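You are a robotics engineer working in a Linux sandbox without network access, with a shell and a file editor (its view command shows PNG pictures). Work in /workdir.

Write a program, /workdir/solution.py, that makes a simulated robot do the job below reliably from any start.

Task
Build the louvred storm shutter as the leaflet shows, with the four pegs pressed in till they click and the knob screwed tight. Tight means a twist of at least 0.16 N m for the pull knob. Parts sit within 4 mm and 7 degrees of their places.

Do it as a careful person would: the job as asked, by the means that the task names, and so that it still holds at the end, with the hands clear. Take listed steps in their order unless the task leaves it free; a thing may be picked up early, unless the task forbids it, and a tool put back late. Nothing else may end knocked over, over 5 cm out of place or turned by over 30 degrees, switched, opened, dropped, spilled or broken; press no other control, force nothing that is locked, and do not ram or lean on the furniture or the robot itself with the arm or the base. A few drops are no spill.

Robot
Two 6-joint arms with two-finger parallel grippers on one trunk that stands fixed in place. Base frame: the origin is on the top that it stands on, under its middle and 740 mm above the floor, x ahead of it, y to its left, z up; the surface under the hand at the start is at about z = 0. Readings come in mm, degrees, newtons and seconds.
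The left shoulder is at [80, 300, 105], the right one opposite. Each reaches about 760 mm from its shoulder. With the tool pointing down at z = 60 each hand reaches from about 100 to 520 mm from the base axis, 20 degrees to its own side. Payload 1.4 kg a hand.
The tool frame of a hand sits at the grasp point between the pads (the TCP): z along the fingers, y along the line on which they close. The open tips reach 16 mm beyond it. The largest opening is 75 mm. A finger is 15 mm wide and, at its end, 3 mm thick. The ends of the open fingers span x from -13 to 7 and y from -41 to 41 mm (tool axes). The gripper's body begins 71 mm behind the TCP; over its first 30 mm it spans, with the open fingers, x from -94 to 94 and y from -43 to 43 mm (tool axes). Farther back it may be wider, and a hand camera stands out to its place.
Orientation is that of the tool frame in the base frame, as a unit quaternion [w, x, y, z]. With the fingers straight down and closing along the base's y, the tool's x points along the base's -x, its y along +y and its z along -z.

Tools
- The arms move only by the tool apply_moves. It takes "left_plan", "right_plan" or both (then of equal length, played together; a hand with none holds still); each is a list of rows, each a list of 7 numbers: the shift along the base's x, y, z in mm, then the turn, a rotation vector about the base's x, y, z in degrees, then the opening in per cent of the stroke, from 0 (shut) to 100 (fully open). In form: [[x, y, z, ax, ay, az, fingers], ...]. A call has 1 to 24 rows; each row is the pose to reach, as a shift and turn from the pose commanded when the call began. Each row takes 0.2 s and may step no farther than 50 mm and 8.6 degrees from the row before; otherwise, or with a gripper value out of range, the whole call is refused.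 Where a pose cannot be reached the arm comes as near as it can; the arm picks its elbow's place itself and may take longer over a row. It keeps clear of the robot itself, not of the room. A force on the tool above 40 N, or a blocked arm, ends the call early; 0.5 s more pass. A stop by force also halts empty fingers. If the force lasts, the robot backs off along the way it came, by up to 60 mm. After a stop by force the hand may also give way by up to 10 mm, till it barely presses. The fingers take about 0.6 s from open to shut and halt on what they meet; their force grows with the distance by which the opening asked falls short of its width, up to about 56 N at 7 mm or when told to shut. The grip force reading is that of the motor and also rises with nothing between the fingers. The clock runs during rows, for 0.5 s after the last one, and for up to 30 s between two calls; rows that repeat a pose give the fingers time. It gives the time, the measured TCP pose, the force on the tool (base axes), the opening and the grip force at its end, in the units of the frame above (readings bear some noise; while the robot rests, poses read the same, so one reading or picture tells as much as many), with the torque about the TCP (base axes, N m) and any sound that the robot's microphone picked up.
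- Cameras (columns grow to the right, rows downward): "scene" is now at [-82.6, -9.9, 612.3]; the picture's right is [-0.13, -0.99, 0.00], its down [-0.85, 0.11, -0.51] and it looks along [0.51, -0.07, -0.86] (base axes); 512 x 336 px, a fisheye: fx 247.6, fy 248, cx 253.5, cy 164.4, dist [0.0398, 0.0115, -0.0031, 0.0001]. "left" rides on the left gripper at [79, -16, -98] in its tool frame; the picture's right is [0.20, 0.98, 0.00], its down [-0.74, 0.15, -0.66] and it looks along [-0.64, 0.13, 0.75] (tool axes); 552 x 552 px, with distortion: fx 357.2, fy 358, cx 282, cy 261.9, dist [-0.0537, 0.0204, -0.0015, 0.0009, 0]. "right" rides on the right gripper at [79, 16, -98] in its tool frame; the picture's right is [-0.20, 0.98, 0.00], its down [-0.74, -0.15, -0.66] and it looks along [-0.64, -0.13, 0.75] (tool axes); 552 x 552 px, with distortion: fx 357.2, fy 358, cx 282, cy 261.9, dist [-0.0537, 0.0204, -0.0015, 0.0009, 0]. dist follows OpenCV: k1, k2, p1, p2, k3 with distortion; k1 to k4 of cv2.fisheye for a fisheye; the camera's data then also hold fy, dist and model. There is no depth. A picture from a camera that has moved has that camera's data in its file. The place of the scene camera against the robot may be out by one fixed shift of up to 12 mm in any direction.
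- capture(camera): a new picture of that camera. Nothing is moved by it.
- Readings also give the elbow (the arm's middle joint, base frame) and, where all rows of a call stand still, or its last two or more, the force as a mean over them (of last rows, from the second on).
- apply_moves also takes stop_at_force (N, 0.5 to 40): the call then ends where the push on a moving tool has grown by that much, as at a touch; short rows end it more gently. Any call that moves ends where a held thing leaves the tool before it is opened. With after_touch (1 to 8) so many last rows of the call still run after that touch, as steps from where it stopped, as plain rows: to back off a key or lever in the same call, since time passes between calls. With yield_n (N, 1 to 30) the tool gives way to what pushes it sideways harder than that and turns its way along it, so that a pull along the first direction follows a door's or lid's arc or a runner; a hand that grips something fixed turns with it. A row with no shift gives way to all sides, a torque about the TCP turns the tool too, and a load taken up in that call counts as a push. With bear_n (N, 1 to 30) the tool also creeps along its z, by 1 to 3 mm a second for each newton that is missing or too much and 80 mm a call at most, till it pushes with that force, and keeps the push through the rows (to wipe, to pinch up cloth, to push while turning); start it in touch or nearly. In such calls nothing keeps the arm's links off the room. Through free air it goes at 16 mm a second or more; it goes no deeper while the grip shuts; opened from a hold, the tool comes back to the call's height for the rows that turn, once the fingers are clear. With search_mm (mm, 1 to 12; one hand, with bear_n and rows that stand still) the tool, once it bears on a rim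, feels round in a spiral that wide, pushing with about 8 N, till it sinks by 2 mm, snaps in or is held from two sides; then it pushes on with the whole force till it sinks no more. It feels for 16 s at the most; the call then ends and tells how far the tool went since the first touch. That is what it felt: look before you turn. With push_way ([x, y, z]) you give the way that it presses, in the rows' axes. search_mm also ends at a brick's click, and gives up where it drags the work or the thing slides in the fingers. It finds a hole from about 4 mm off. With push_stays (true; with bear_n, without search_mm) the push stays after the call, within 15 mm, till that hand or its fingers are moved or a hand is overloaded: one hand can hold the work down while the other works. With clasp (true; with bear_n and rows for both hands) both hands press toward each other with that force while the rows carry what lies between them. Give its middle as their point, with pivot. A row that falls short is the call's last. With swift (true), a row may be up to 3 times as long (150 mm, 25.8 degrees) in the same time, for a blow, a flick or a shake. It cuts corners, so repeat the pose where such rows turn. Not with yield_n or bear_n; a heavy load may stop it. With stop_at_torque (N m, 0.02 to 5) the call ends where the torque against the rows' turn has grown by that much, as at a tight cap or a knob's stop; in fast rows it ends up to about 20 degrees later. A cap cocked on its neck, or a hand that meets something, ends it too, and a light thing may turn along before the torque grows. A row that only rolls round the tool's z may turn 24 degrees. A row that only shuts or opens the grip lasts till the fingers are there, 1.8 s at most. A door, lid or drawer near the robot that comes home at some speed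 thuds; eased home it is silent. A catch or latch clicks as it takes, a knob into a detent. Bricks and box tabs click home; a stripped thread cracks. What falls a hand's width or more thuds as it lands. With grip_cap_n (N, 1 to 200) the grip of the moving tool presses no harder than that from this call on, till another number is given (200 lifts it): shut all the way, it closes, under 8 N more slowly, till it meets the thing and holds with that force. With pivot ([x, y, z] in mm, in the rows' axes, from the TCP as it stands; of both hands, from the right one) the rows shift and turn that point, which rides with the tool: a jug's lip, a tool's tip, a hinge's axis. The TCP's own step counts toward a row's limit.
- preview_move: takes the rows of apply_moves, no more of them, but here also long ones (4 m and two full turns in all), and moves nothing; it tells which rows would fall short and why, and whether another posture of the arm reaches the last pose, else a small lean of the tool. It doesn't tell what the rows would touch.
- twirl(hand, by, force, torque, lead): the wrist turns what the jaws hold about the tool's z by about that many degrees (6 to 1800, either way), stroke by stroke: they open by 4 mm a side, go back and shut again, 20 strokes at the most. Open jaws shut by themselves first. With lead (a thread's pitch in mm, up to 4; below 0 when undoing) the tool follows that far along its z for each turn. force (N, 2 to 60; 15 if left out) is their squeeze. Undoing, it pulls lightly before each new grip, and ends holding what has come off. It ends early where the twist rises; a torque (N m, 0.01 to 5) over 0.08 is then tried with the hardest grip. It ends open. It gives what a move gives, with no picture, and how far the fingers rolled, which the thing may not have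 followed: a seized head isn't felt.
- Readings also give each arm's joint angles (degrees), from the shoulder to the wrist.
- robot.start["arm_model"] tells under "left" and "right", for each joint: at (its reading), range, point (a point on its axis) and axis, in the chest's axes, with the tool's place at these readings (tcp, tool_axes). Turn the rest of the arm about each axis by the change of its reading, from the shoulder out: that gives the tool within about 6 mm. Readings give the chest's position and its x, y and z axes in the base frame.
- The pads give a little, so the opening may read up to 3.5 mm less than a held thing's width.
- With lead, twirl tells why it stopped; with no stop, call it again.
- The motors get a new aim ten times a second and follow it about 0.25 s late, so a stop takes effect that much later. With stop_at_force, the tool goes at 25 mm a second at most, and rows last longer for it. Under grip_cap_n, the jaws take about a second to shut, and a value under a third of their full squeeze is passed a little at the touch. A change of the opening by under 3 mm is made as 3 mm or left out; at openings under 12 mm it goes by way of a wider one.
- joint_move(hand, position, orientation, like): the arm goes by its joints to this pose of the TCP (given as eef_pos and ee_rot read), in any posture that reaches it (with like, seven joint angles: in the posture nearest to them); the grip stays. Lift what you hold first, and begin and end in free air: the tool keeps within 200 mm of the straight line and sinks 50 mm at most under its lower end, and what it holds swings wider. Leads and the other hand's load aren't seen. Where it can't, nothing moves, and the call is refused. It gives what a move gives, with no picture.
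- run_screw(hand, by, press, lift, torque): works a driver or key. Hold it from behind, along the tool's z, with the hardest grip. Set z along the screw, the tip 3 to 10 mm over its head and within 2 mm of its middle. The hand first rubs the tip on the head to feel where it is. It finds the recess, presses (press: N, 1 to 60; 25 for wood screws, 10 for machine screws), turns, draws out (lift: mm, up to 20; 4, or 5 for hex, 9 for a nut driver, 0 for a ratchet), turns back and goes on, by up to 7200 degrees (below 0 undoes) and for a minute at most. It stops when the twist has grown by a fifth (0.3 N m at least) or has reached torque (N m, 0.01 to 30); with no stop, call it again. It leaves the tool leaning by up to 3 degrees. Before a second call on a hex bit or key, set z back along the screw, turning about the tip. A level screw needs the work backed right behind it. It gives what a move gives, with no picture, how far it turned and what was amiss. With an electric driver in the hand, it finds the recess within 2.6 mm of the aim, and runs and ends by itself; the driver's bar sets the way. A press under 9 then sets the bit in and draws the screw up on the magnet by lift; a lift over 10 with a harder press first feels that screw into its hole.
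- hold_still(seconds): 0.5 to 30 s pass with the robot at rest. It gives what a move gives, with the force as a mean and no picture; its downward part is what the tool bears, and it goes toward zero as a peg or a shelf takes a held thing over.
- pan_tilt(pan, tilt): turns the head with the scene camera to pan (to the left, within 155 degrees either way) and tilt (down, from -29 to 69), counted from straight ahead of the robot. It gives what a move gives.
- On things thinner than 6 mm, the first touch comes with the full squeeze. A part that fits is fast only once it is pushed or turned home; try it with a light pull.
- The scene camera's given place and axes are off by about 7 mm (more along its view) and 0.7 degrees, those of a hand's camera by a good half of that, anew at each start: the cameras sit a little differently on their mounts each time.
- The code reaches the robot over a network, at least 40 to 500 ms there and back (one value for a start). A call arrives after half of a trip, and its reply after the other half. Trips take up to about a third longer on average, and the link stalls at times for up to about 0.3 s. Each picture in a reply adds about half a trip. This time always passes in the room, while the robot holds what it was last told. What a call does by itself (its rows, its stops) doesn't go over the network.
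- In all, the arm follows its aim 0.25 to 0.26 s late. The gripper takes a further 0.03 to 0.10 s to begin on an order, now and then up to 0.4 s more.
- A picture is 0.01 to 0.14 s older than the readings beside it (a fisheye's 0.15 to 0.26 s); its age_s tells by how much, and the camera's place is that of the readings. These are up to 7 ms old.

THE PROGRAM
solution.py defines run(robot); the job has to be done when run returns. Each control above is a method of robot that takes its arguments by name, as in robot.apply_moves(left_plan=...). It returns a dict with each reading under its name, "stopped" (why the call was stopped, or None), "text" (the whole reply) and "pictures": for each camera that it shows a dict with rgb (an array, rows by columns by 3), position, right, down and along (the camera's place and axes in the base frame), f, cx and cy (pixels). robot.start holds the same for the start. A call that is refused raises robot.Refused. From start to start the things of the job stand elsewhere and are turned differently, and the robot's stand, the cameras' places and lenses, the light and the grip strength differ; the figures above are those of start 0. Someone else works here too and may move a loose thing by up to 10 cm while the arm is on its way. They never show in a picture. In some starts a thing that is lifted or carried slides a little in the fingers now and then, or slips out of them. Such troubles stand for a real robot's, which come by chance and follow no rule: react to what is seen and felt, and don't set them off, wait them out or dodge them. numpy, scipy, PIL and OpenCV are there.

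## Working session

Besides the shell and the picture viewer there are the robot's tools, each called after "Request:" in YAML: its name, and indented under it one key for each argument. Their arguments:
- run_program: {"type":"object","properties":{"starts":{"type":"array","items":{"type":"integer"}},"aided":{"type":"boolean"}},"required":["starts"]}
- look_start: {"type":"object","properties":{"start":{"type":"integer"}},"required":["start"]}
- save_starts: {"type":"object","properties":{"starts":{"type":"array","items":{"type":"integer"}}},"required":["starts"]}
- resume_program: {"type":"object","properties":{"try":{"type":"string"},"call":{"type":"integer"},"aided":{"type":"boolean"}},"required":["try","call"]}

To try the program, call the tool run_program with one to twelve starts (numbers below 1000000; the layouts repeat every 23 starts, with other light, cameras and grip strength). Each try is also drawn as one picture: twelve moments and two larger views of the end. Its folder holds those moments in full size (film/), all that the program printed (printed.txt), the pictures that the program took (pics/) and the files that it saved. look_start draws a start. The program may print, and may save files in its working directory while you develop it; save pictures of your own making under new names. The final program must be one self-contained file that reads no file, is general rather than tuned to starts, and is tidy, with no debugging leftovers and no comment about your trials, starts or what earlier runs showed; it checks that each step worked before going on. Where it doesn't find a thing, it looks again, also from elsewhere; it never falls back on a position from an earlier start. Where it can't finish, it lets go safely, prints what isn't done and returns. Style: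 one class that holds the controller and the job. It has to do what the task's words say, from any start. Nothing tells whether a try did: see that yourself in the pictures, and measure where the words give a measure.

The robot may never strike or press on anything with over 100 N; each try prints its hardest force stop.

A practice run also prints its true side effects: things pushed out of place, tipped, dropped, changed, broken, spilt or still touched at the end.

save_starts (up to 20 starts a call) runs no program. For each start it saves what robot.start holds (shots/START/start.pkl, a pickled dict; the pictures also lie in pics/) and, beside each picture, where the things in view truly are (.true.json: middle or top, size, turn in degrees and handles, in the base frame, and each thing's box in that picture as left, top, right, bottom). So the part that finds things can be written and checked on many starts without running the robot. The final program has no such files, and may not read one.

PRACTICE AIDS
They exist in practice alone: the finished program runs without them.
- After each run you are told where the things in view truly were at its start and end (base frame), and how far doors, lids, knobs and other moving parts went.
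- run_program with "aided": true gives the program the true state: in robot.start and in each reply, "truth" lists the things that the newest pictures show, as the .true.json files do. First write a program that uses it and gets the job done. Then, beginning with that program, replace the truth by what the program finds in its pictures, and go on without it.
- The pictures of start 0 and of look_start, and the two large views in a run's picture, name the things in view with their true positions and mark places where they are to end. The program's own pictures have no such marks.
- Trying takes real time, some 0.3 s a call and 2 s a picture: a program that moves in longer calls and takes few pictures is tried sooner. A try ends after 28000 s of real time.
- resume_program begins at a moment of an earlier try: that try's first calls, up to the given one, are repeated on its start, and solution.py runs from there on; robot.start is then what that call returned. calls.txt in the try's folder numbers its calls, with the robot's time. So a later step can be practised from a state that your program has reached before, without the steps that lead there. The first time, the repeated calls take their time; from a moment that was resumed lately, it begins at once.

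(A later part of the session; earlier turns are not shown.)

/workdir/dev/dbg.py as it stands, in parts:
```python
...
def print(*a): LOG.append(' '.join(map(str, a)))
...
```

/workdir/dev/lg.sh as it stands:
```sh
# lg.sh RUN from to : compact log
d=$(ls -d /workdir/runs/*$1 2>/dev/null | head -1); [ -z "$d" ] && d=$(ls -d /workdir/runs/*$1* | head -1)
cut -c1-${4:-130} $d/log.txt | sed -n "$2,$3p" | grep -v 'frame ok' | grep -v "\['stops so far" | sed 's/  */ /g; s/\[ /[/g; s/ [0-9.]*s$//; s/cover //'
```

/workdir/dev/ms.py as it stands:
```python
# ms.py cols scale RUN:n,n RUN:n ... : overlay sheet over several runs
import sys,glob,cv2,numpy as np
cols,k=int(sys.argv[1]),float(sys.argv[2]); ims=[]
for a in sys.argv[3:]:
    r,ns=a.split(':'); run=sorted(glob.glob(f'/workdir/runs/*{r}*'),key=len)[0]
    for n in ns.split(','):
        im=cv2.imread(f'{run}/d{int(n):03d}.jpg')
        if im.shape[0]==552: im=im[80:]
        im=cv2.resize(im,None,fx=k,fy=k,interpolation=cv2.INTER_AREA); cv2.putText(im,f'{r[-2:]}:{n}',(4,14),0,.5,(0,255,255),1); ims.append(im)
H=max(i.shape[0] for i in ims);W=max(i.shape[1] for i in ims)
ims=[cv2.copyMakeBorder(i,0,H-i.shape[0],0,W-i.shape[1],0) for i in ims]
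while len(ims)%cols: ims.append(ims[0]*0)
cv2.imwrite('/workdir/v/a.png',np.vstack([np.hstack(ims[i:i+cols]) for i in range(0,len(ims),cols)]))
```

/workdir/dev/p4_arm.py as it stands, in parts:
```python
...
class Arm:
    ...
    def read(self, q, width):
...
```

```bash
cd /workdir/dev; cat p3_things.py
```

```text
# ---------------------------------------------------------------- the parts and the gripper

RAIL_TOP, COMB_TOP, COMB_FLOOR, STUD_TOP = 49.4, 41.6, 6.3, 59.0
SLOT_PITCH, SLOT_LEAN = 34.0, 40.0
PEG_STARTED, KNOB_GRIP, TIGHT = 11.6, 12.0, 0.28
PEG_HOLES = [np.array([89.25 * a, 136.2 * b, COMB_TOP]) for a in (1, -1) for b in (1, -1)]
CAMERA_MOUNT = pose_of([78.6, 16.3, -97.9], [-0.203, 0.9792, 0], [-0.6432, -0.1333, 0.754])


def frame_solids():
    """The frame, its origin on the bench under its middle, its left end towards y."""
    def wall(slot, outline):
        return [(y - SLOT_PITCH * slot, z) for y, z in outline]

    upper = [(121.3, COMB_FLOOR - 0.01), (95.8, 36.7), (94.1, COMB_TOP)]
    lower = [(111.9, COMB_FLOOR - 0.01), (84.3, 39.2), (78.6, COMB_TOP)]
    teeth = [upper + [(149, 6), (149, COMB_TOP)], wall(6, lower) + [(-149, 6), (-149, COMB_TOP)]]
    teeth += [wall(slot, lower) + wall(slot + 1, upper) for slot in range(6)]
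    solids = []
    for s in (1, -1):
        comb = [s * 78.3, s * 101]
        solids += [box([s * 100.4, s * 115], [-170, 170], [0, RAIL_TOP]),
                   box([-115, 115], [s * 148.5, s * 170], [0, RAIL_TOP]), box(comb, [-149, 149], [0, COMB_FLOOR])]
        solids += [prism(tooth, comb) for tooth in teeth]
    return solids


def gripper_solids(hand, width):
    """Fingers, carriage and body in the tool's frame; the left gripper mirrors the right one."""
    waist = [[-28.4, 0.8, -11.8], [6.7, 0.75, -11.8], [6.7, 7.5, -11.8], [-22.4, 4.8, -11.8]]
    tip = waist + [[6.7, 0, 15], [-4.2, 0, 15], [6.7, 2.8, 15], [-4.2, 2.8, 15], [-17, 0.05, 1]]
    solids = [box([-20, 6.7], np.array([-23.1, 35.4]) - width / 2, [-64, -70]), box([-94, 0], [-44, 37], [-70.8, -100])]
    for s, thick, top in ((1, 26.1, -62.2), (-1, 23.1, -65)):
        root = waist + [[6.7, 22.9, -48.6], [6.7, thick, -56.6], [6.7, thick, top], [6.7, 4.1, top],
                        [-62.3, 3.15, -48.8], [-72.3, 4.65, top], [-30, thick - 2, top]]
        solids += [(np.array(piece) + Y * width / 2) * [1, s, 1] for piece in (tip, root)]
    return [solid * [1, -SIDE[hand], 1] for solid in solids]


def nominal_mount(hand):
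    return CAMERA_MOUNT if hand == "right" else np.diag([1, -1, 1, 1.0]) @ CAMERA_MOUNT @ np.diag([-1, 1, 1, 1.0])


TIP_CORNERS = np.array([[6.7, 0, 15], [-4.2, 0, 15], [-17, 0, 1]])
PAD = np.array([0, 0, 9.0])


class Grasp:
    """A way to hold a part: the tool's pose in the part's frame, the width held, and what speaks against it."""

    def __init__(self, pose, width, cost=0.0, final=True):
        self.pose, self.width, self.cost, self.final = pose, width, cost, final
        self.opening = width + 18


def pinches(spot, down, along, depth, width, pitches, best=0, cost=0.0, final=False):
    """Grasps that reach depth beyond spot, the camera towards along and raised by each pitch.

    Only a final grasp serves to put the part in its seat; the others serve to turn it or pass it on.
    """
    grasps = []
    for pitch in pitches:
        c, s = math.cos(math.radians(pitch)), math.sin(math.radians(pitch))
        T = pose_of(spot, along * c - down * s, down * c + along * s) @ shift(-PAD)
        T = shift(down * (depth - ((apply(T, TIP_CORNERS) - spot) @ down).max())) @ T
        grasps.append(Grasp(T, width, cost + (pitch - best) ** 2 / 500, final))
    return grasps


class Kind(Shape):
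    """A kind of thing to be found: how many there are, and the poses in which one can lie on the bench.

    A part also has the turns that leave it looking the same, and its grasps.
    """

    def __init__(self, name, count, colour, solids, rests=(np.eye(4),), turns=(np.eye(4),), grasps=(), **options):
        super().__init__(colour, solids, **options)
        self.name, self.count, self.turns, self.grasps = name, count, np.array(turns), grasps
        self.rests = [shift(-Z * apply(T, self.corners)[:, 2].min()) @ T for T in rests]
        self.round = len(turns) > 4


FLIPS, ROLLS = [np.eye(4), turn(X * 180), turn(Y * 180), turn(Z * 180)], fan(Z, range(0, 360, 15))
FRAME = Kind("frame", 1, "teal", frame_solids(), step=4.0, holes=[(hole, 4.4, 1) for hole in PEG_HOLES])
SLAT = Kind("slat", 7, "white", [box([-98.5, 98.5], [-2.8, 2.8], [-20.6, 20.6])], [turn(X * 90)], FLIPS,
            pinches(np.array([43.5, 0, 20.5]), -Z, X, 16, 6, range(-50, 31, 10), -5, final=True)
            + pinches(np.array([18, 0, 20.5]), -Z, X, 16, 6, range(-20, 21, 10), cost=2.5, final=True)
            + pinches(np.array([-20, 0, 20.5]), -Z, X, 16, 6, range(-20, 21, 20), cost=2.5)
            + pinches(np.array([43.5, 3, 0]), -Y, X, 5, 41, range(-45, 31, 15)), enough=15)
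STRIP = Kind("cover strip", 2, "yellow", [box([-147, 147], [-10, 10], [-6.1, 6.1])], fan(X, (0, 90)), FLIPS,
             pinches(np.array([85, 0, 6]), -Z, X, 5.5, 20, range(-30, 31, 10), final=True)
             + pinches(np.array([45, 0, 6]), -Z, X, 10, 20, range(-45, 31, 15))
             + pinches(np.array([45, 10, 0]), -Y, X, 14, 12, range(-45, 31, 15))
             + pinches(np.array([132, 0, 6]), -Z, X, 10, 20, (-48, -35, -20, 0, 20), -20, cost=2)
             + pinches(np.array([132, 10, 0]), -Y, X, 14, 12, (-48, -35, -20, 0, 20), -20, cost=2)
             + [Grasp(turn(X * slant) @ grasp.pose, 21, 4, False) for slant in (-16, 16) for x in (45, 132)
                for grasp in pinches(np.array([x, 0, 6]), -Z, X, 7.5, 20, (-35, -15))],
             holes=[(np.array([x, 0, 6.1 * up]), 4.5, up) for x in (-136.2, 136.2) for up in (1, -1)])
PEG = Kind("peg", 4, "brown", [lathe([(8, -7.6), (8, 5), (5.5, 8)]), lathe([(2.6, -33), (4, -29.3), (4, -7)])],
           fan(Y, (-90, 180)), ROLLS,
           pinches(np.array([8, 0, -1]), -X, -Z, 15, 16, (30, 35), 35, final=True)
           + pinches(np.array([8, 0, -1]), -X, Z, 15, 16, (-40, -44, -48), -40, final=True)
           + pinches(np.array([8, 0, -1]), -X, -Z, 15, 16, (-48, *range(-40, 21, 10)))
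           + pinches(np.array([8, 0, -1]), -X, Z, 15, 16, range(-30, 31, 10))
           + pinches(np.array([8, 0, -12.5]), -X, Y, 15, 41, (-48, *range(-40, 31, 10)), cost=1.5)
           + pinches(np.array([8, 0, -12.5]), -X, -Y, 15, 41, (-48, *range(-40, 31, 10)), cost=1.5)
           + pinches(np.array([8, 0, -27]), -X, -Z, 15, 8, (-49,), cost=3)
           + [grasp for s in (1, -1) for grasp in pinches(np.array([8, 5 * s, -12.5]), -X, s * Y, 12, 41, (-50.5,), cost=5)]
           + [Grasp(turn(X * slew) @ grasp.pose, 18, grasp.cost + 2.5, False) for slew in (-25, 25) for s in (1, -1)
              for grasp in pinches(np.array([8, 0, -1]), -X, s * Z, 15, 16, range(-30, 31, 10))],
           step=1.5, enough=12)
PEG_PRESSES = pinches(np.array([0, 0, 8]), -Z, X, 12, 16, range(-40, 11, 10))
KNOB = Kind("knob", 1, "yellow", [lathe([(14, -0.2), (14, 10), (8.6, 14)]), lathe([(9, -14), (9, 0.5)])],
            fan(Y, (0, -70, 180)), ROLLS,
            pinches(np.array([0, 0, 5]), -Z, X, 7, 28, (0,), final=True)
            + pinches(np.array([0, 0, 5]), -Z, X, 10, 28, (-51, -48, *range(-45, 46, 10)), cost=0.3)
            + pinches(np.array([0, 0, 5]), Z, X, 7.5, 28, range(-45, 41, 15), cost=0.3),
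            step=1.5, enough=15)
PARTS = SLAT, STRIP, PEG, KNOB
RACK_SLOTS = [shift([0, 31 * n, 28.5]) for n in range(-3, 4)]
RACK = Kind("rack of slats", 1, "white", [apply(slot, SLAT.corners) for slot in RACK_SLOTS], step=4.0)
RACK.rests = [np.eye(4)]
BLOCK = Kind("peg block", 1, "pale", [box([-95, 95], [-25, 25], [0, 22])])
REST = Kind("rest", 1, "pale", [box([x - 8, x + 8], [-50, 50], [0, 14]) for x in (-90, 90)]
            + [box([-90, 90], [-8, 8], [0, 10])])
LEAFLET = Shape("white", [box([-215, 215], [-5, 120], [0, 312])], 1000.0)
HOLDER = Shape("pale", [box([-70, 70], [-111, 111], [0, 22])])
BATTENS = Shape("pale", [box([s * 115, s * 131], [-95, 95], [0, 20]) for s in (1, -1)]
                + [box([-65, 65], [s * 170, s * 186], [0, 20]) for s in (1, -1)], 100.0)
STUD = Shape("dark", [box([-4, 4], [155, 163], [RAIL_TOP, STUD_TOP])])
WALL = Shape("wood", [box([-900, 900], [-100, 0], [0, 900])], 1000.0)
TRUNK = Shape("dark", [box([-120, 25], [-44, 44], [0, 700])]
              + [box([5, 115], [y - 55, y + 55], [0, 88]) for y in (-300, 300)], 100.0)
GUARDED = Shape("dark", [box([-135, 55], [-73, 73], [0, 700])]
                + [box([60 - x, 60 + x], [side - y, side + y], [-60, z]) for side in (-300, 300)
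                   for x, y, z in ((80, 129, 60), (57, 57, 117))], 1000.0)

CELL = 2.0
MAP = np.stack(np.meshgrid(np.arange(-80, 780, CELL), np.arange(-1100, 1100, CELL), 0, indexing="ij"), -1)[:, :, 0]
```

```bash
cd /workdir/dev; sh lg.sh 037_start74 400 620 150
```

```text
 miss 1.0 [-0.02 -0.71 -0.25 -0.48 0.23 0. ]
 lowered [-0.6 0.06 7.44 0.46 -0.17 -0.07]
 lowered [-0.06 -0.96 -1.16 -0.02 0.06 -0.05]
 #136 r peg* ok n31 0.89/0.9 x1 d [0.1 0.2 -0.2 0.8 -0.7 -0.1]
 miss 6.0 [2.38 4.35 3.11 -0.69 0.82 0.06]
 #137 r peg* ok n29 0.83/0.8 x4 d [0. 0. -0.3 0. -0. 0. ]
 miss 2.2 [-0.66 -0.61 -1.88 0.34 0.38 -0.04]
 #138 r peg* ok n29 0.76/0.8 x4 d [-0.1 0. 0.1 0.3 -0.3 -0. ]
 miss 1.0 [-0.64 -0.35 0.28 -0.32 0.34 0.02]
 lowered [0.8 1.92 6.71 0.76 -0.58 -0.02]
 lowered [1.93 1.76 12.58 1.53 -1.46 -0.18]
 #139 r peg* ok n30 0.86/0.8 x1 d [0. 0. 0. 0.2 -0.2 -0. ]
 in hole 8.0 [2.78 1.44 21.71 1.66 -1.83 -0.21]
 lowered [2.55 1.4 12.56 1.78 -2.22 -0.23]
 #140 r peg* ok n26 0.84/0.8 x1 d [-0. -0.1 0.1 -0. 0. -0. ]
 in hole 8.0 [2.08 -1.02 21.79 1.62 -2.45 -0.25]
 lowered [2.1 2.02 12.63 1.31 -2.38 -0.04]
 #141 r peg* ok n28 0.88/0.9 x1 d [0.1 0. -0.1 -0.1 0.1 0. ]
 in hole 8.0 [3.44 3.83 20.72 1.36 -2.13 -0.16]
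 lowered [2.08 2.29 12.17 1.91 -2. -0.12]
 #142 r peg* ok n30 0.86/0.8 x1 d [-0. -0. 0.2 -0.3 0.3 0. ]
 in hole 8.0 [3.4 1.36 20.52 1.83 -1.6 -0.21]
 lowered [3.62 2.14 13.24 1.55 -2.72 0.03]
 #143 r peg* ok n30 0.83/0.8 x1 d [0. -0. -0.1 0.2 -0.1 -0. ]
 in hole 8.0 [2. 3.7 20.72 1.87 -2.77 -0.07]
 lowered [-2.49 0.11 1.95 0.85 0.22 -0.46]
 #144 r peg* ok n32 0.91/0.9 x1 d [-0. 0. 0.2 -0.4 0.3 0. ]
 in hole 8.0 [-6.04 -2.43 9.67 0.64 0.68 -0.39]
 #145 r peg NO n5 0.11/0.1 x5 d [0.1 -0.6 -0.4 0.1 0. 0. ]
 #146 r peg NO n4 0.12/0.2 x7 d [0.3 -0.5 -0.1 0.1 0. 0.2]
 #147 r peg ok n50 1.00/1.0 x1 d [-5.2 -0.9 -1.2 -0.6 0.5 -0.2]
 seated [-5.23 -0.87 8.76 -0.58 0.48 -0. ]
SETBACK the peg is not in its seat
peg 2 t1217 call828
 plan @[386. -391.]>R1>@[391. -390.] t1217
 #148 r peg ok n48 0.79/0.8 x7 d [0. -2.8 4.5 0.2 0.1 -0.8]
 #149 r peg ok n48 0.79/0.8 x3 d [0.1 -0.5 0.6 -0.1 -0. -0.7]
 #150 r peg* ok n54 0.79/0.9 x4 d [0. -0.2 -0.2 -0.2 -0.2 0. ]
 plan @[385. -394.]>Rh>@[391. -390.] t1238
 #151 r peg* NO n46 0.71/0.8 x4 d [0.4 -0.5 -0.2 -0.3 -0.3 0. ]
 #151 r peg* NO n52 0.74/0.9 x14 d [-1.2 1.1 0.2 -0.4 -1.2 0.9]
 #151 r peg* ok n45 0.71/0.8 x4 d [0.3 -0.4 -0.2 -0.3 -0.3 0. ]
 miss 19.1 [-0.86 0.11 -18.9 0.32 1.03 0.02]
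 #152 r peg* NO n46 0.69/0.8 x4 d [0.2 -0.3 -0. -0.3 -0.3 0. ]
 #152 r peg* ok n56 0.81/0.9 x14 d [-0.4 0.4 1. 5.2 3.8 1.3]
 miss 5.4 [-1.07 -1.29 -2.58 -5.26 -3.78 -1.56]
 #153 r strip ok n55 0.66/0.5 x12 d [-1.3 -0.1 -1.4 0. 0.3 -0.1]
 offset [-1.34 -0.79 -0. ]
 #154 r peg* ok n52 0.76/0.9 x4 d [0.3 -0.3 -0.4 -0.2 -0.2 -0. ]
 #154 r frame NO n10 0.14/0.1 x2 d [0. -0. 0. -0. -0. 0.]
 miss 12.0 [-1.56 0.55 -11.75 0.37 0.62 0.06]
 #155 r peg* ok n52 0.76/0.9 x4 d [-0. 0.1 0. -0.1 -0. -0. ]
 #155 r frame NO n27 0.48/0.3 x5 d [0.2 -0. 0.2 -0. -0.1 -0. ]
 miss 0.9 [-0.41 -0.52 0.43 -0.04 0.18 -0.02]
 lowered [7.07 0.88 10.59 -0.2 -2.29 0.4 ]
 lowered [1.01 0.59 -1.13 0.07 -0.08 0.16]
 #156 r peg* ok n54 0.81/0.9 x4 d [-0. -0. 0. -0.1 -0. -0. ]
 miss 4.0 [0.66 -2.39 3.15 0.07 0.08 -0.15]
 #157 r peg* ok n50 0.74/0.9 x4 d [-0. 0. -0.1 -0.1 -0. -0. ]
 miss 0.4 [-0.06 0.25 0.18 0.19 -0.11 0.1 ]
 lowered [2.87 -0.92 9.91 -0.37 -1.1 0.06]
 lowered [0.03 -0.55 -1.95 -0.13 -0.02 -0.01]
 #158 r peg* ok n51 0.76/0.9 x4 d [0.1 -0.1 0.1 -0. 0. -0. ]
 miss 6.5 [-3.42 4.08 3.55 0.19 0.03 0.05]
 #159 r peg* ok n49 0.73/0.9 x4 d [0.2 -0.3 -0.1 -0.2 -0.1 -0. ]
 miss 0.6 [0.46 0.03 0.41 0.02 0.04 0.19]
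 lowered [3.05 0.59 10.07 -0.78 -0.87 0.1 ]
 lowered [0.43 2.4 -0.95 -0.19 0.18 0.31]
 #160 r peg* ok n48 0.73/0.8 x4 d [0.2 -0.3 0. -0.2 -0.1 -0. ]
 miss 4.4 [2.22 -2.4 2.76 0.39 0.02 -0.29]
 #161 r peg* ok n53 0.80/0.9 x3 d [-0.2 0.2 0.1 -0. -0.1 0. ]
 miss 0.8 [-0.28 -0.64 0.37 -0.03 -0. -0.1 ]
 lowered [0.62 -0.59 2.44 0.33 -0.36 -0.19]
 lowered [0.46 -0.08 0.82 -0.22 0.07 0.14]
 #162 r peg* NO n31 0.65/0.8 x4 d [0.2 -0.3 0.7 -0. -0. 0. ]
 #162 r peg* NO n33 0.70/0.7 x14 d [0.2 -0.3 1.4 -3.7 -2.8 -0.8]
 #162 r peg* ok n31 0.66/0.8 x4 d [0.2 -0.3 0.7 -0. -0. 0. ]
 in hole 17.0 [0.87 -0.25 18.74 -0.24 -0.03 0.15]
 lowered [0.59 -0.84 1.18 -0.17 -0.04 -0.19]
 #163 r peg* NO n33 0.69/0.8 x4 d [0.2 -0.3 1.1 -0.3 -0.3 -0. ]
 #163 r peg* ok n40 0.87/0.9 x3 d [1. -1.3 0.3 -0.7 -0.3 -0.4]
 #163 r frame NO n32 0.51/0.3 x5 d [-1.3 0.2 -1.3 0.1 0.3 0. ]
 in hole 17.0 [3.15 -3.77 18.51 -0.84 -0.34 -0.59]
 lowered [-0.81 -1.89 0.04 -0.69 0.77 -0.26]
 #164 r peg* NO n30 0.70/0.8 x4 d [0.2 -0.2 0.8 -0.2 -0.3 0. ]
 #164 r peg* ok n35 0.81/0.8 x2 d [-0.1 -0.1 0.4 -3.2 -2.8 -0.2]
 in hole 17.0 [-2.15 -0.15 17.8 -3.82 -2.14 -0.47]
 #165 r peg ok n56 0.95/1.0 x1 d [-2.7 -1.2 3.3 -2.1 1. 0.3]
 seated [-2.63 -1.13 13.26 -2.05 1.02 0. ]
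 #166 r peg NO n18 0.36/0.5 x7 d [-2.2 2. -0.3 -0.9 1.4 -0.1]
 #167 r peg ok n23 0.77/0.9 x8 d [-5. 4.4 -1.2 -0.5 -0.5 0.6]
 seated [-7.65 3.28 12.03 -2.55 0.53 0. ]
SETBACK the peg is not in its seat
peg 2 t1349 call935
 plan @[383. -387.]>R1>@[391. -390.] t1349
 #168 r peg ok n60 0.95/0.9 x1 d [2. -0.9 1.8 -0.9 1.6 -7.8]
 #169 r peg ok n52 0.96/1.0 x1 d [0.5 -0.4 0.5 0.1 -0.3 -1.4]
 #170 r peg* ok n60 0.88/0.9 x1 d [0.6 -0.7 0.1 -0.1 -0.2 0.1]
 plan @[383. -389.]>Rh>@[391. -390.] t1370
 #171 r peg* ok n57 0.85/0.9 x1 d [-0.2 0.2 0.1 0.3 0.1 0.1]
 miss 18.4 [0.02 -4.11 -17.77 -0.7 0.07 -0.64]
 #172 r peg* ok n57 0.85/0.9 x1 d [0.1 -0.1 0. 0.1 0. 0. ]
 miss 2.1 [1.24 -1.2 -0.87 -0.23 -0.08 -0.08]
 #173 r strip NO n25 0.28/0.4 x11 d [-0.1 7.7 -0. 0. -0. -0. ]
 offset [-1.34 -0.79 -0. ]
 #174 r peg* ok n57 0.85/0.9 x1 d [-0.1 0.1 0.1 0.1 -0. 0. ]
 miss 13.4 [-0.06 -2. -13.23 -0.27 -0.04 -0.12]
 #175 r peg* ok n53 0.78/0.9 x4 d [0. -0.1 0.1 -0.4 -0.5 0.1]
 miss 1.1 [0.03 0.23 -1. 0.12 0.51 -0.13]
 lowered [6.4 -1.38 11.31 -0.32 -2.17 -0.4 ]
 lowered [1.19 0.05 -0.91 0.08 0.05 -0.09]
 #176 r peg* ok n54 0.82/0.9 x1 d [-0.1 0.1 -0. -0.1 -0.2 0. ]
 miss 3.4 [0.62 -1.72 2.86 0.07 0.15 0.05]
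 #177 r peg* NO n48 0.72/0.8 x4 d [0.1 -0.2 0. -0.1 -0.1 0. ]
 #177 r peg* ok n50 0.76/0.8 x14 d [0.2 -0.3 0. 0. -0.1 0.1]
 miss 1.3 [-0.33 0.24 -1.17 -0.18 0.18 0.07]
 lowered [2.61 -1.02 10.73 -1.12 -0.59 0.11]
 lowered [-0.58 1.56 -2.49 -0.14 0.53 0.1 ]
 #178 r peg* ok n44 0.77/0.8 x4 d [0. -0.1 0.1 -0.1 -0.1 0. ]
 miss 5.5 [-2.73 1.53 4.48 0.25 -0.47 -0.16]
 #179 r peg* ok n53 0.83/0.9 x1 d [-0.1 0.2 -0.1 0.5 0.5 -0. ]
 #179 r frame NO n49 0.51/0.3 x4 d [0.3 0.1 0.2 0. -0.1 0. ]
 miss 1.1 [0.6 0.72 0.28 -0.32 -0.44 0.07]
 lowered [0.27 -1.07 -0.2 -0.16 -0.05 -0.3 ]
 lowered [-0.5 0.03 1.94 0.21 -0.01 -0.02]
 #180 r peg* NO n24 0.67/0.7 x4 d [0. -0.1 0.1 -0.2 -0.1 0. ]
 #180 r peg* NO n24 0.69/0.7 x14 d [0.2 -0.3 0.2 -1.3 -0.8 -0.5]
 #180 r peg* ok n24 0.69/0.7 x4 d [-0. -0. 0.1 -0.1 -0.1 0. ]
 in hole 8.0 [-0.39 0.59 9.71 0.11 -0.12 0.06]
 #181 r peg ok n54 0.96/0.9 x1 d [0.6 -0.9 -0.7 0.4 -0.9 0.3]
 seated [0.53 -0.81 9.36 0.37 -0.87 0. ]
 press with right 2.6668867513824432 9.999999999999975 [0. -5.84 -4.24 0.12 -0.01 -0.03]
 #182 r peg ok n44 0.86/1.0 x1 d [-0.7 0.6 -3.5 -0.2 0.4 0. ]
 proud 5.8108724327524754 [-0.13 -0.31 5.81 -0.53 -0.41 135.35]
 width 14.2
 press 4 [0.57 0.48 4.1 -0.03 -0.15 -0.1 ] [1.1, 0.9, 7.3]
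 press 7 [0.43 0.59 1.47 0.05 0.11 -0.09] [-0.1, 0.2, 10.8]
 press 10 [0.39 0.65 0.62 0.05 0.1 -0.09] [-1.0, 0.4, 15.1]
 press 13 [0.34 0.67 0.18 0.05 0.1 -0.09] [1.1, 0.2, 17.3]
 press 16 [0.53 0. -0.83 0.05 0.09 -0.18] [2.2, -0.8, 21.3]
 press 19 [-0.7 1.05 -2.54 0.13 0.36 -0.08] [-0.1, -0.5, 23.8]
 press 22 [-1.51 0.66 -5.18 0.24 0.74 -0.18] [-0.4, 1.1, 25.9]
 press 25 [-1.12 0.65 -9.14 0.28 0.82 -0.28] [2.0, -0.3, 28.4]
 press 28 [-1.06 1.3 -10.16 0.3 0.91 -0.17] [2.4, -0.8, 33.5]
ows}, **options))
 ~~~~~~~~~~~~~~~~~~~~~~^^^^^^^^^^^^^^^^^^^^^^^^^^^^^^^^^^^^^^^^^
 File "solution.py", line 2098, in call
 def call(**k): s.calls += 1; return f(**k)
 ~^^^^^
 ~~~~~~~~~~~~^^
Refused: row 1 steps farther than a row can; nothing moved

END t 1454.3
```

```bash
cd /workdir/dev; sh lg.sh 037_start74 372 400 150; python ms.py 4 0.7 037_start74:133,135,139,144,147,153,162,163,165,167,181,182
```

```text
 plan @[142. -670.]>R2>@[391. -390.] t1022
 #126 r peg ok n42 0.65/0.7 x7 d [-1.5 -2.5 0.8 0.4 0.5 -0.5]
 #127 r peg ok n29 0.56/0.5 x3 d [-0.8 -0.2 0.4 0.1 0.3 0.1]
 #128 r peg* ok n30 0.79/0.8 x4 d [-0.2 -0.4 2. 0.6 -0.2 0.1]
 plan @[142. -651.]>Rh>@[391. -390.] t1043
 #129 r peg* NO n22 0.69/0.6 x4 d [-0.2 0. 0.4 0. -0. -0. ]
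 #129 r peg* ok n29 0.78/0.7 x14 d [0.2 0.2 -0.1 0.7 -4.4 -3.1]
 miss 19.6 [0.97 -1.93 -18.82 -1.19 4.49 2.68]
 #130 r peg* ok n23 0.74/0.7 x4 d [0. -0. -0.1 0. 0. -0. ]
 miss 1.4 [0.13 0.73 1.04 0.17 -0.46 0.19]
 #131 r strip NO n74 0.45/0.0 x9 d [0.3 -0.6 0. 0. 0. -0.1]
 offset [-0.94 -0.77 -0. ]
 #132 r peg* NO n21 0.68/0.6 x4 d [0. -0.1 0.1 0. 0. -0. ]
 #132 r peg* NO n21 0.70/0.6 x14 d [0.3 0.4 -0.8 4.5 -2.2 1.2]
 #132 r peg* ok n20 0.65/0.5 x4 d [0. -0.1 0.1 0. -0. -0. ]
 miss 11.1 [-0.74 -0.05 -10.99 0.16 -0.46 0.16]
 #133 r peg* ok n23 0.74/0.8 x4 d [-0. -0.1 -0. 0.1 -0.1 -0. ]
 miss 0.8 [-0.09 -0.64 -0.08 -0.26 0.15 -0.06]
 lowered [2.26 0.56 8.16 0.42 -1.39 0.25]
 lowered [-0.35 1.29 -2.2 0.37 0.16 0.11]
 #134 r peg* ok n29 0.81/0.8 x2 d [0.1 0.2 -0.6 0.2 -0.2 -0. ]
 miss 5.9 [-2.19 -3.25 4.09 -0.5 0.29 -0.18]
 #135 r peg* ok n29 0.81/0.8 x1 d [-0. 0.1 -0.1 0.2 -0.2 -0. ]
```

View /workdir/v/a.png

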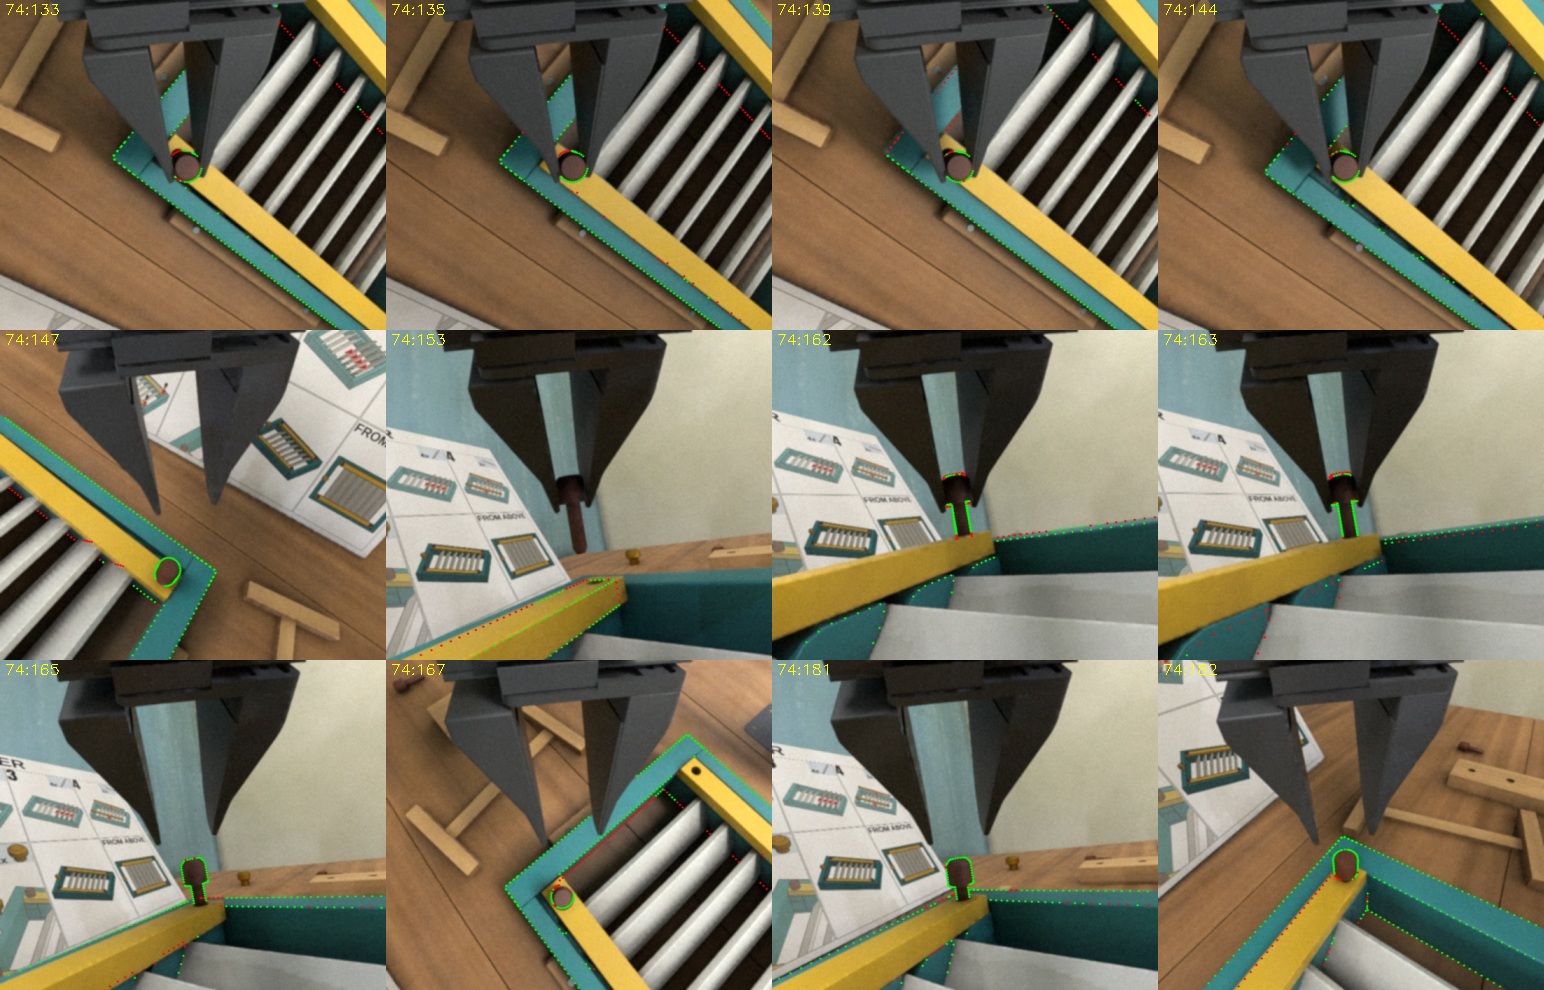

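```bash
cd /workdir/dev; cat > t47.py <<'E'
import sys,glob,re
for d in sorted(sum([glob.glob(f'/workdir/runs/{r}_*') for r in sys.argv[1:]],[])):
    L=open(d+'/log.txt').read().split('\n'); i=0; g=''; out=[]
    while i<len(L):
        l=L[i]
        if l.startswith('peg'): seat=l.split()[1]
        m=re.match(r'  plan @\[.*?\]>([LR]\d+)>@',l)
        if m and l.count('>')==2: g=m[1]
        if l.startswith('  offset'):
            s='ok' if ' ok ' in L[i-1] else 'NO'; off=l[9:].split()[:3]; z=[]; h=[]; j=i+1; mode=0
            while j<len(L) and not L[j].startswith(('  seated','SETBACK')):
                if L[j].startswith('  lowered'):
                    v=[float(x) for x in re.findall(r'-?\d+\.\d*',L[j])]
                    if L[j-1].startswith('  miss'): z.append(round(v[2],1))
                if L[j].startswith('  in hole'):
                    v=[float(x) for x in re.findall(r'-?\d+\.\d*',L[j])]; h.append(round(v[3],1))
                j+=1
            v=[round(float(x),1) for x in re.findall(r'-?\d+\.\d*',L[j])][:3]
            o=[round(float(x),1) for x in re.findall(r'-?\d+\.\d*',l)][:2]
            print(d[-11:].replace('_start',':'),seat,g,s,o,z,h,v)
        i+=1
E
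python t47.py 036 037
```

```text
036:46 1 R1 ok [-0.6, -0.3] [1.3] [11.5] [1.4, 0.9, 11.1]
036:46 2 R2 ok [-0.2, -0.3] [-0.1] [9.6] [0.2, -0.2, 8.5]
036:46 3 R1 ok [0.3, 0.3] [] [] []
036:46 3 R1 ok [0.2, 0.3] [2.0] [9.6] [1.2, 1.0, 9.9]
036:46 4 R1 ok [3.0, 0.1] [] [] []
036:46 4 R1 ok [3.1, -0.1] [2.0] [9.4] [0.5, -0.0, 8.8]
036:47 1 R2 ok [-2.7, 0.9] [0.8] [9.6] [-1.9, 1.9, 7.7]
036:47 2 R3 NO [-0.7, 0.9] [] [] []
036:47 2 R3 ok [-0.4, 2.4] [8.4, -1.6] [12.9] [-0.7, -0.8, 7.8]
036:47 3 R1 ok [0.7, -0.1] [0.5] [10.4] [0.2, 0.7, 9.7]
036:47 4 R2 ok [-0.3, -0.1] [0.4] [9.2] [0.5, -0.1, 9.7]
036:47 4 R1 ok [-0.7, -0.6] [-1.5] [9.1] [1.2, -0.0, 10.1]
036:49 1 R1 ok [-1.9, -1.1] [1.8] [11.0] [1.0, -0.7, 11.2]
036:49 2 R2 ok [-3.1, -0.1] [0.6] [10.2] [1.5, -0.7, 10.1]
036:49 3 R0 ok [2.4, -1.2] [2.3] [10.2] [0.6, 0.1, 10.2]
036:49 4 R1 ok [3.2, -0.8] [1.6] [11.5] [0.0, -1.4, 10.5]
036:52 1 L1 ok [0.5, -1.2] [9.3, 10.5, 2.5] [12.8, 12.7, 11.4] [2.4, 1.1, 11.1]
036:52 2 R2 ok [0.2, 1.1] [0.4] [9.6] [-0.2, 0.6, 9.0]
036:54 1 R0 ok [-1.2, -0.0] [-2.1] [9.7] [0.4, 0.9, 10.1]
036:54 2 R2 ok [-2.4, -0.1] [1.1] [11.0] [-3.1, -1.3, 9.4]
036:54 3 R1 ok [1.4, 0.4] [1.1] [10.8] [0.8, 0.5, 10.6]
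036:55 1 R3 NO [1.0, -0.8] [9.4, 5.2] [10.1] [0.1, 0.5, 9.3]
036:55 2 R1 ok [0.2, -0.3] [] [] []
036:55 2 R1 ok [0.3, -0.2] [5.3] [12.6, 10.7] [0.5, 1.1, 9.9]
036:55 2 L1 ok [0.3, 0.2] [7.4, 10.2, 1.3] [9.8] [0.2, -0.3, 10.0]
036:55 3 R1 ok [2.4, -0.8] [1.3] [11.4] [0.7, 1.5, 10.0]
036:55 4 R1 ok [2.4, -0.2] [] [] []
036:55 4 R1 ok [1.6, -0.0] [9.9, 2.3] [13.2, 13.5, 13.4, 11.9, 13.5, 11.3] [-0.6, 0.7, 10.8]
036:55 4 L1 ok [2.2, 0.1] [] [] []
036:55 4 L2 ok [1.8, 0.2] [] [] []
036:55 4 L2 ok [1.0, 0.2] [1.4] [10.2] [-0.4, -3.2, 11.3]
036:56 1 L2 ok [0.4, 0.7] [0.3] [12.7, 11.1] [-0.2, -0.4, 10.6]
036:56 2 R2 ok [0.6, -1.9] [2.4] [12.3, 12.7, 8.4] [1.0, -0.5, 9.6]
036:56 3 L4 NO [3.6, 0.5] [-0.8] [7.2] [0.9, -1.1, 8.6]
036:56 4 R0 ok [2.9, -2.0] [0.9] [10.7] [0.2, 1.2, 11.1]
036:57 1 R2 ok [-3.9, -0.5] [0.7] [8.8] [0.1, -0.5, 10.3]
036:57 2 R2 NO [-1.8, -0.5] [0.1] [10.5] [0.4, -0.5, 9.7]
036:57 3 L1 ok [2.0, 0.5] [2.1] [13.5, 13.4, 10.8] [-0.1, -1.1, 10.8]
036:57 4 R3 ok [0.6, 0.5] [1.3] [10.1] [0.2, -0.4, 11.0]
036:58 1 R0 ok [-2.6, -0.9] [8.6, 6.2] [12.0, 12.7, 12.0, 12.7, 11.6] [1.1, -0.7, 11.5]
036:58 2 R1 ok [-3.8, -1.1] [0.6] [11.8, 13.2, 10.7] [0.2, 1.1, 11.0]
036:58 3 R1 ok [3.3, 0.8] [9.5, 9.2, 2.6] [13.4, 13.4, 11.3] [0.6, 0.8, 10.7]
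036:58 4 R0 ok [3.0, 0.8] [2.1] [10.0] [1.0, 0.1, 10.3]
036:59 1 L1 ok [-1.9, 0.9] [] [] []
036:59 1 L1 ok [-1.7, 0.9] [-0.6] [10.8] [1.2, -0.3, 11.0]
036:59 2 R0 ok [-2.1, 0.8] [-0.4] [11.6] [0.2, 0.7, 11.5]
036:59 3 R2 ok [0.9, -1.1] [2.1] [9.2] [-0.5, 0.3, 9.6]
037:60 1 R2 ok [-0.3, -1.0] [0.7] [11.0] [0.6, 0.8, 9.0]
037:61 1 R3 ok [-1.0, 0.2] [0.5] [8.8] [1.0, 0.1, 10.1]
037:62 1 R1 ok [-3.1, -0.5] [10.6, 10.6, 0.3] [10.8] [1.1, 1.4, 10.6]
037:63 1 R0 ok [-1.0, -0.9] [0.9] [10.8] [1.7, 0.5, 11.3]
037:63 2 R1 ok [-2.1, -0.8] [0.3] [9.9] [1.1, 1.0, 9.7]
037:63 3 R1 ok [2.2, -0.6] [1.4] [10.5] [0.9, 1.1, 10.1]
037:63 4 R1 ok [1.0, -0.6] [9.6, 1.4] [9.9] [0.3, -0.4, 9.9]
037:64 1 R0 ok [-1.5, 0.3] [-0.2] [11.3] [2.5, 1.0, 11.7]
037:65 1 R2 ok [-2.4, -0.3] [3.4] [10.9] [-1.8, 0.6, 8.7]
037:66 1 R1 ok [-2.4, -0.6] [0.2] [10.7] [1.4, 1.2, 9.9]
037:67 1 R2 ok [-2.7, 0.8] [0.2] [10.1] [0.8, 0.3, 9.4]
037:67 2 R2 ok [-1.6, 0.8] [-0.8] [9.4] [0.3, 0.2, 9.2]
037:67 3 R1 ok [1.3, 0.9] [0.3] [9.3] [0.7, -0.1, 9.0]
037:67 4 R1 ok [0.3, -1.8] [-0.6] [10.6] [0.6, -1.7, 10.7]
037:68 1 R4 NO [-0.9, -0.1] [9.9, 9.1, 9.9, 1.1] [12.5, 9.4] [-0.8, -3.1, 10.4]
037:71 1 R4 ok [-1.8, -0.8] [1.4] [10.5] [0.1, 1.8, 9.3]
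037:71 2 R2 ok [-2.8, -0.8] [-0.0] [9.3] [0.2, -0.0, 9.8]
037:71 3 R1 ok [0.8, -0.9] [-0.4] [9.7] [1.4, 0.1, 9.4]
037:71 4 R1 ok [1.8, -0.3] [2.1] [11.1] [0.8, -1.3, 10.4]
037:73 1 R2 ok [0.6, -1.3] [1.8] [11.0] [-0.4, 0.7, 9.1]
037:73 2 R4 NO [0.4, -1.3] [1.6] [11.3] [2.7, 1.0, 11.2]
037:73 3 R1 ok [2.3, -0.8] [-1.6] [10.1] [0.4, 0.2, 8.9]
037:73 4 R0 ok [1.0, -0.8] [0.3] [] []
037:73 4 R0 ok [0.7, -0.8] [0.5] [] []
037:73 4 R0 ok [0.4, -0.8] [-1.2] [9.6] [1.0, -0.9, 9.6]
037:74 1 R1 ok [-1.6, -0.8] [0.4] [12.5, 12.3, 14.8, 13.3, 14.2, 11.2] [1.3, 0.5, 10.8]
037:74 2 R2 NO [-0.9, -0.8] [8.2, 7.4, 6.7] [21.7, 21.8, 20.7, 20.5, 20.7, 9.7] [-5.2, -0.9, 8.8]
037:74 2 R1 ok [-1.3, -0.8] [10.6, 9.9, 10.1, 2.4] [18.7, 18.5, 17.8] [-2.6, -1.1, 13.3]
037:74 2 R1 NO [-1.3, -0.8] [11.3, 10.7, -0.2] [9.7] [0.5, -0.8, 9.4]
```

```bash
cd /workdir/runs/037_start74; ls | grep -v '^d[0-9]\|^ck_'; grep -n -i 'heard' moves.txt | cut -c1-200 | tail; tail -22 moves.txt | cut -c1-190; cat /workdir/dev/t45.py
```

```text
calls.txt
film
film.png
log.txt
moves.txt
pics
printed.txt
solution.py
store.pkl
texts.txt
311:t964.0 r rows3 q[27.1 27.5 82.  62.8 93.5 11.7] lead[ 0.1  4.   2.9 -1.6 -0.3  0.3] p[ 389.2 -120.2   68.5] F[-1.5, -1.5, 15.3] w14.4 heard: snap
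t1418.6 r rows2 q[ -0.9 -10.1 134.6  10.6 127.2  28.4] lead[ 0.3 -1.4 -1.7  1.7  0.7  0.8] p[ 382.2 -383.7   95.1] F[-0.4, -0.8, -3.8] w14.4 
t1419.8 r rows3 q[ -1.2  -9.9 134.   11.1 126.6  28.6] lead[-0.3  0.6 -1.3  1.5 -0.8  0.7] p[ 384.1 -382.1   97. ] F[-4.6, 0.5, -1.4] w14.4 
t1420.9 r rows2 q[ -1.3  -9.8 134.1  11.1 126.7  28.6] lead[-0.5  0.6  1.  -1.1  0.9  0.7] p[ 383.5 -382.6   96. ] F[-0.5, 0.8, 2.7] w14.4 
t1422.0 r rows2 q[ -1.4  -9.8 134.3  11.  127.   28.6] lead[-0.5  0.6  1.  -1.2  0.7  0.7] p[ 382.4 -383.9   95.2] F[0.4, 0.4, 3.6] w14.4 
t1425.2 r rows13 q[ -1.5  -8.2 136.9   6.7 127.   28.7] lead[-0.4  0.4  1.  -0.9 -1.   0.6] p[ 382.8 -384.9   79.6] F[0.5, 2.5, 4.1] w14.4 
t1426.5 r rows3 q[ -1.6  -7.7 135.9   7.4 126.6  28.6] lead[-0.5  0.5 -1.1  1.1 -0.9 -0.5] p[ 385.6 -384.6   80.8] F[-6.0, -0.2, -2.6] w14.4 
t1429.4 r rows11 q[ -1.7  -7.3 137.2   5.5 126.4  28.5] lead[-0.4  0.9  1.2 -1.7 -0.7 -0.6] p[ 385.  -384.7   74.8] F[-1.3, 2.7, 4.7] w14.4 
t1432.8 r rows4 q[ -1.7  -7.2 137.2   5.4 126.4  28.6] lead[ 0.  -0.3 -0.2  0.1  0.  -0.1] p[ 385.4 -384.2   74.2] F[-0.4, 1.7, -0.2] w28.4 
t1434.8 r rows7 q[  2.  -13.7 134.1  17.  128.8  31.9] lead[ 0.6 -1.6 -1.1  1.5  1.1  0.8] p[ 368.8 -368.7  105.3] F[-0.1, -1.4, -4.9] w28.4 
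t1439.0 r rows12 q[-15.3  19.7  83.   70.4  97.   29.1] lead[-0.7  1.1 -1.2  1.1 -1.  -0.6] p[ 389.1 -386.5  114.9] F[-6.8, 3.2, -3.5] w28.4 
t1441.3 r rows7 q[-15.8  20.2  90.5  62.1  96.7  29. ] lead[-0.4  1.2  0.7 -0.9 -0.9 -0.6] p[ 389.7 -389.4   79.1] F[0.4, 0.4, 2.1] w28.4 
t1442.8 r rows4 q[-15.7  20.1  90.5  62.1  96.8  29. ] lead[-0.1 -0.1 -0.2  0.  -0.1  0. ] p[ 389.8 -389.1   79.7] F[-1.2, -0.2, -1.3] w14.2 
t1444.4 r rows5 q[-15.7  20.3  90.8  61.7  96.7  29. ] lead[-0.1  2.1  1.2 -0.7 -0.  -0.1] p[ 390.2 -388.8   77.2] F[1.1, 0.9, 7.3] w14.2 
t1445.7 r rows3 q[-15.7  20.6  91.   61.5  96.7  29. ] lead[-0.1  2.6  2.  -1.1  0.  -0.1] p[ 390.1 -388.7   74.6] F[-0.1, 0.2, 10.8] w14.2 
t1446.9 r rows3 q[-15.7  20.6  91.2  61.3  96.7  29. ] lead[-0.1  3.4  2.8 -1.6  0.   0.7] p[ 390.  -388.6   73.8] F[-1.0, 0.4, 15.1] w14.2 
t1448.2 r rows3 q[-15.7  20.6  91.3  61.2  96.7  29. ] lead[-0.1  4.1  3.4 -1.8  0.   0.7] p[ 390.  -388.6   73.3] F[1.1, 0.2, 17.3] w14.2 
t1449.4 r rows3 q[-15.8  20.7  91.4  61.   96.7  29. ] lead[-0.   4.7  3.9 -1.8  0.   0.8] p[ 390.2 -389.3   72.3] F[2.2, -0.8, 21.3] w14.2 
t1450.6 r rows3 q[-15.7  20.7  91.8  60.9  96.7  29. ] lead[-0.1  5.5  4.2 -2.1  0.   0.8] p[ 388.9 -388.2   70.6] F[-0.1, -0.5, 23.8] w14.2 
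t1451.8 r rows3 q[-15.8  21.   92.   60.8  96.7  29. ] lead[-0.   6.   4.9 -2.4  0.1  0.8] p[ 388.1 -388.6   68. ] F[-0.4, 1.1, 25.9] w14.2 
t1453.1 r rows3 q[-15.8  21.3  92.5  60.1  96.7  29.1] lead[-0.   6.5  5.4 -2.4  0.1  0.8] p[ 388.5 -388.6   64. ] F[2.0, -0.3, 28.4] w14.2 
t1454.3 r rows3 q[-15.7  21.4  92.6  60.   96.7  29.1] lead[-0.1  7.2  6.5 -3.3  0.1  0.8] p[ 388.6 -388.    63. ] F[2.4, -0.8, 33.5] w14.2 
t1454.3 r rows4 q[-15.7  21.4  92.6  60.   96.7  29.1] lead[ 0.  -0.2 -0.2  0.   0.   0. ] p[ 388.6 -388.    63. ] F[2.4, -0.8, 33.5] w14.2 
import sys,glob,re
for d in sorted(glob.glob(f'/workdir/runs/*{sys.argv[1]}*')):
    cur=None
    for i,l in enumerate(open(d+'/log.txt'),1):
        n=lambda s:[float(x) for x in re.findall(r'-?\d+\.?\d*(?:e-?\d+)?',s)]
        if 'press with' in l:
            v=n(l); cur=f"{d[-2:]} {l.split()[2][0]} lean{v[1]:.0f} "
        elif cur and l.strip().startswith('proud'): cur+=f"proud{n(l)[0]:.1f} "
        elif cur and l.strip().startswith('press'):
            v=n(l); cur+=f"|{v[0]:.0f}:{(v[1]**2+v[2]**2)**.5:.0f},{v[3]:.1f},F{v[-1]:.0f}"
        elif cur and 'snap' in l: cur+=' SNAP'
        elif cur and 'seated' in l: print(cur,'z',n(l)[2]); cur=None
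        elif cur and ('SETBACK' in l or 'Refused' in l[:8]): print(cur,l.strip()[8:70]); cur=None
```

```bash
cd /workdir/dev; python t45.py 037
```

```text
60 r lean10 proud10.3 |4:1,6.8,F6|7:1,3.3,F8|10:1,0.9,F13 SNAP|13:1,-3.4,F15 SNAP  row 1 steps farther than a row can; nothing moved
61 r lean10 proud10.9 |4:1,7.1,F5|7:1,3.5,F10|10:1,1.5,F14 SNAP|13:0,-2.8,F16 SNAP  row 1 steps farther than a row can; nothing moved
62 l lean10 proud8.3 |4:1,5.4,F5|7:1,1.1,F7|10:2,-1.3,F13|13:1,-2.3,F15 SNAP|16:2,-6.0,F18 SNAP  row 1 steps farther than a row can; nothing moved
63 r lean10 proud9.4 |4:1,5.5,F4|7:1,0.9,F10 SNAP|10:1,-4.4,F12 z -0.25
63 r lean10 proud8.7 |4:0,7.0,F5|7:0,3.4,F9|10:1,0.6,F14 SNAP|13:1,-3.5,F15 z -0.63
63 r lean10 proud8.7 |4:2,5.8,F6|7:1,2.2,F8|10:1,-0.5,F14 SNAP|13:2,-5.0,F14 z -0.4
63 r lean10 proud9.9 |4:0,8.3,F5|7:0,4.7,F7|10:0,3.0,F12 SNAP|13:0,-1.6,F12 z -0.72
64 r lean10 proud10.3 |4:1,7.3,F4|7:0,4.1,F10|10:1,2.5,F14|13:1,1.4,F20|16:1,-0.1,F21 SNAP|19:1,-4.1,F22 SNAP  row 1 steps farther than a row can; nothing moved
65 r lean10 proud9.9 |4:1,5.0,F5|7:1,0.2,F9|10:1,-2.1,F15 SNAP|13:1,-5.4,F15 SNAP  row 1 steps farther than a row can; nothing moved
66 l lean10 proud8.6 |4:1,7.1,F6|7:2,3.5,F10|10:1,1.3,F14 SNAP|13:3,-3.5,F15 SNAP  row 1 steps farther than a row can; nothing moved
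67 r lean10 proud10.6 |4:1,7.3,F7|7:1,3.1,F8|10:2,1.1,F15 SNAP|13:2,-2.9,F16 z 0.21
67 r lean10 proud10.6 |4:1,8.9,F7|7:0,4.9,F10 SNAP|10:0,-0.6,F12 z -0.23
67 r lean10 proud8.4 |4:1,7.1,F8|7:2,4.1,F8|10:1,2.4,F13 SNAP|13:1,-2.3,F14 z -0.42
67 r lean10 proud8.3 |4:1,6.5,F6|7:0,3.7,F8|10:1,2.5,F12|13:2,-0.4,F12 SNAP|16:1,-2.8,F19 z -0.76
68 l lean10 proud10.4 |4:2,4.9,F5|7:2,0.7,F10|10:2,-1.3,F14 SNAP|13:2,-5.4,F15 SNAP  row 1 steps farther than a row can; nothing moved
71 r lean10 proud9.9 |4:1,6.4,F5|7:1,2.7,F9|10:1,0.9,F14 SNAP|13:1,-3.2,F16 z 0.19
71 r lean10 proud9.9 |4:1,7.2,F6|7:0,3.9,F8|10:1,1.5,F13 SNAP|13:0,-2.9,F14 z -0.55
71 r lean10 proud7.4 |4:0,5.5,F6|7:0,2.5,F8|10:1,0.4,F12 SNAP|13:1,-3.3,F14 z -0.31
71 r lean10 proud8.3 |4:1,6.5,F6|7:1,3.0,F8|10:1,1.4,F13 SNAP|13:1,-2.5,F15 z -0.42
73 r lean10 proud10.2 |4:1,5.9,F6|7:1,2.1,F11 SNAP|10:1,-2.8,F11 z -0.43
73 r lean10 proud10.6 |4:1,6.9,F7|7:1,3.2,F8|10:1,1.5,F14 SNAP|13:2,-2.2,F16 z 1.3
73 r lean10 proud8.6 |4:2,7.0,F6|7:2,3.2,F9|10:2,2.0,F13 SNAP|13:2,-2.7,F15 z -0.68
73 r lean10 proud9.3 |4:0,8.6,F7|7:1,5.6,F8|10:1,3.6,F13 SNAP|13:1,-1.1,F16 z 0.05
74 r lean10 proud9.1 |4:1,5.5,F6|7:2,1.7,F10|10:2,0.4,F14 SNAP|13:2,-4.7,F15 z -0.24
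74 r lean10 proud5.8 |4:1,4.1,F7|7:1,1.5,F11|10:1,0.6,F15|13:1,0.2,F17|16:1,-0.8,F21|19:1,-2.5,F24|22:2,-5.2,F26|25:1,-9.1,F28|28:2,-10.2,F34  row 1 steps farther than a row can; nothing moved
```

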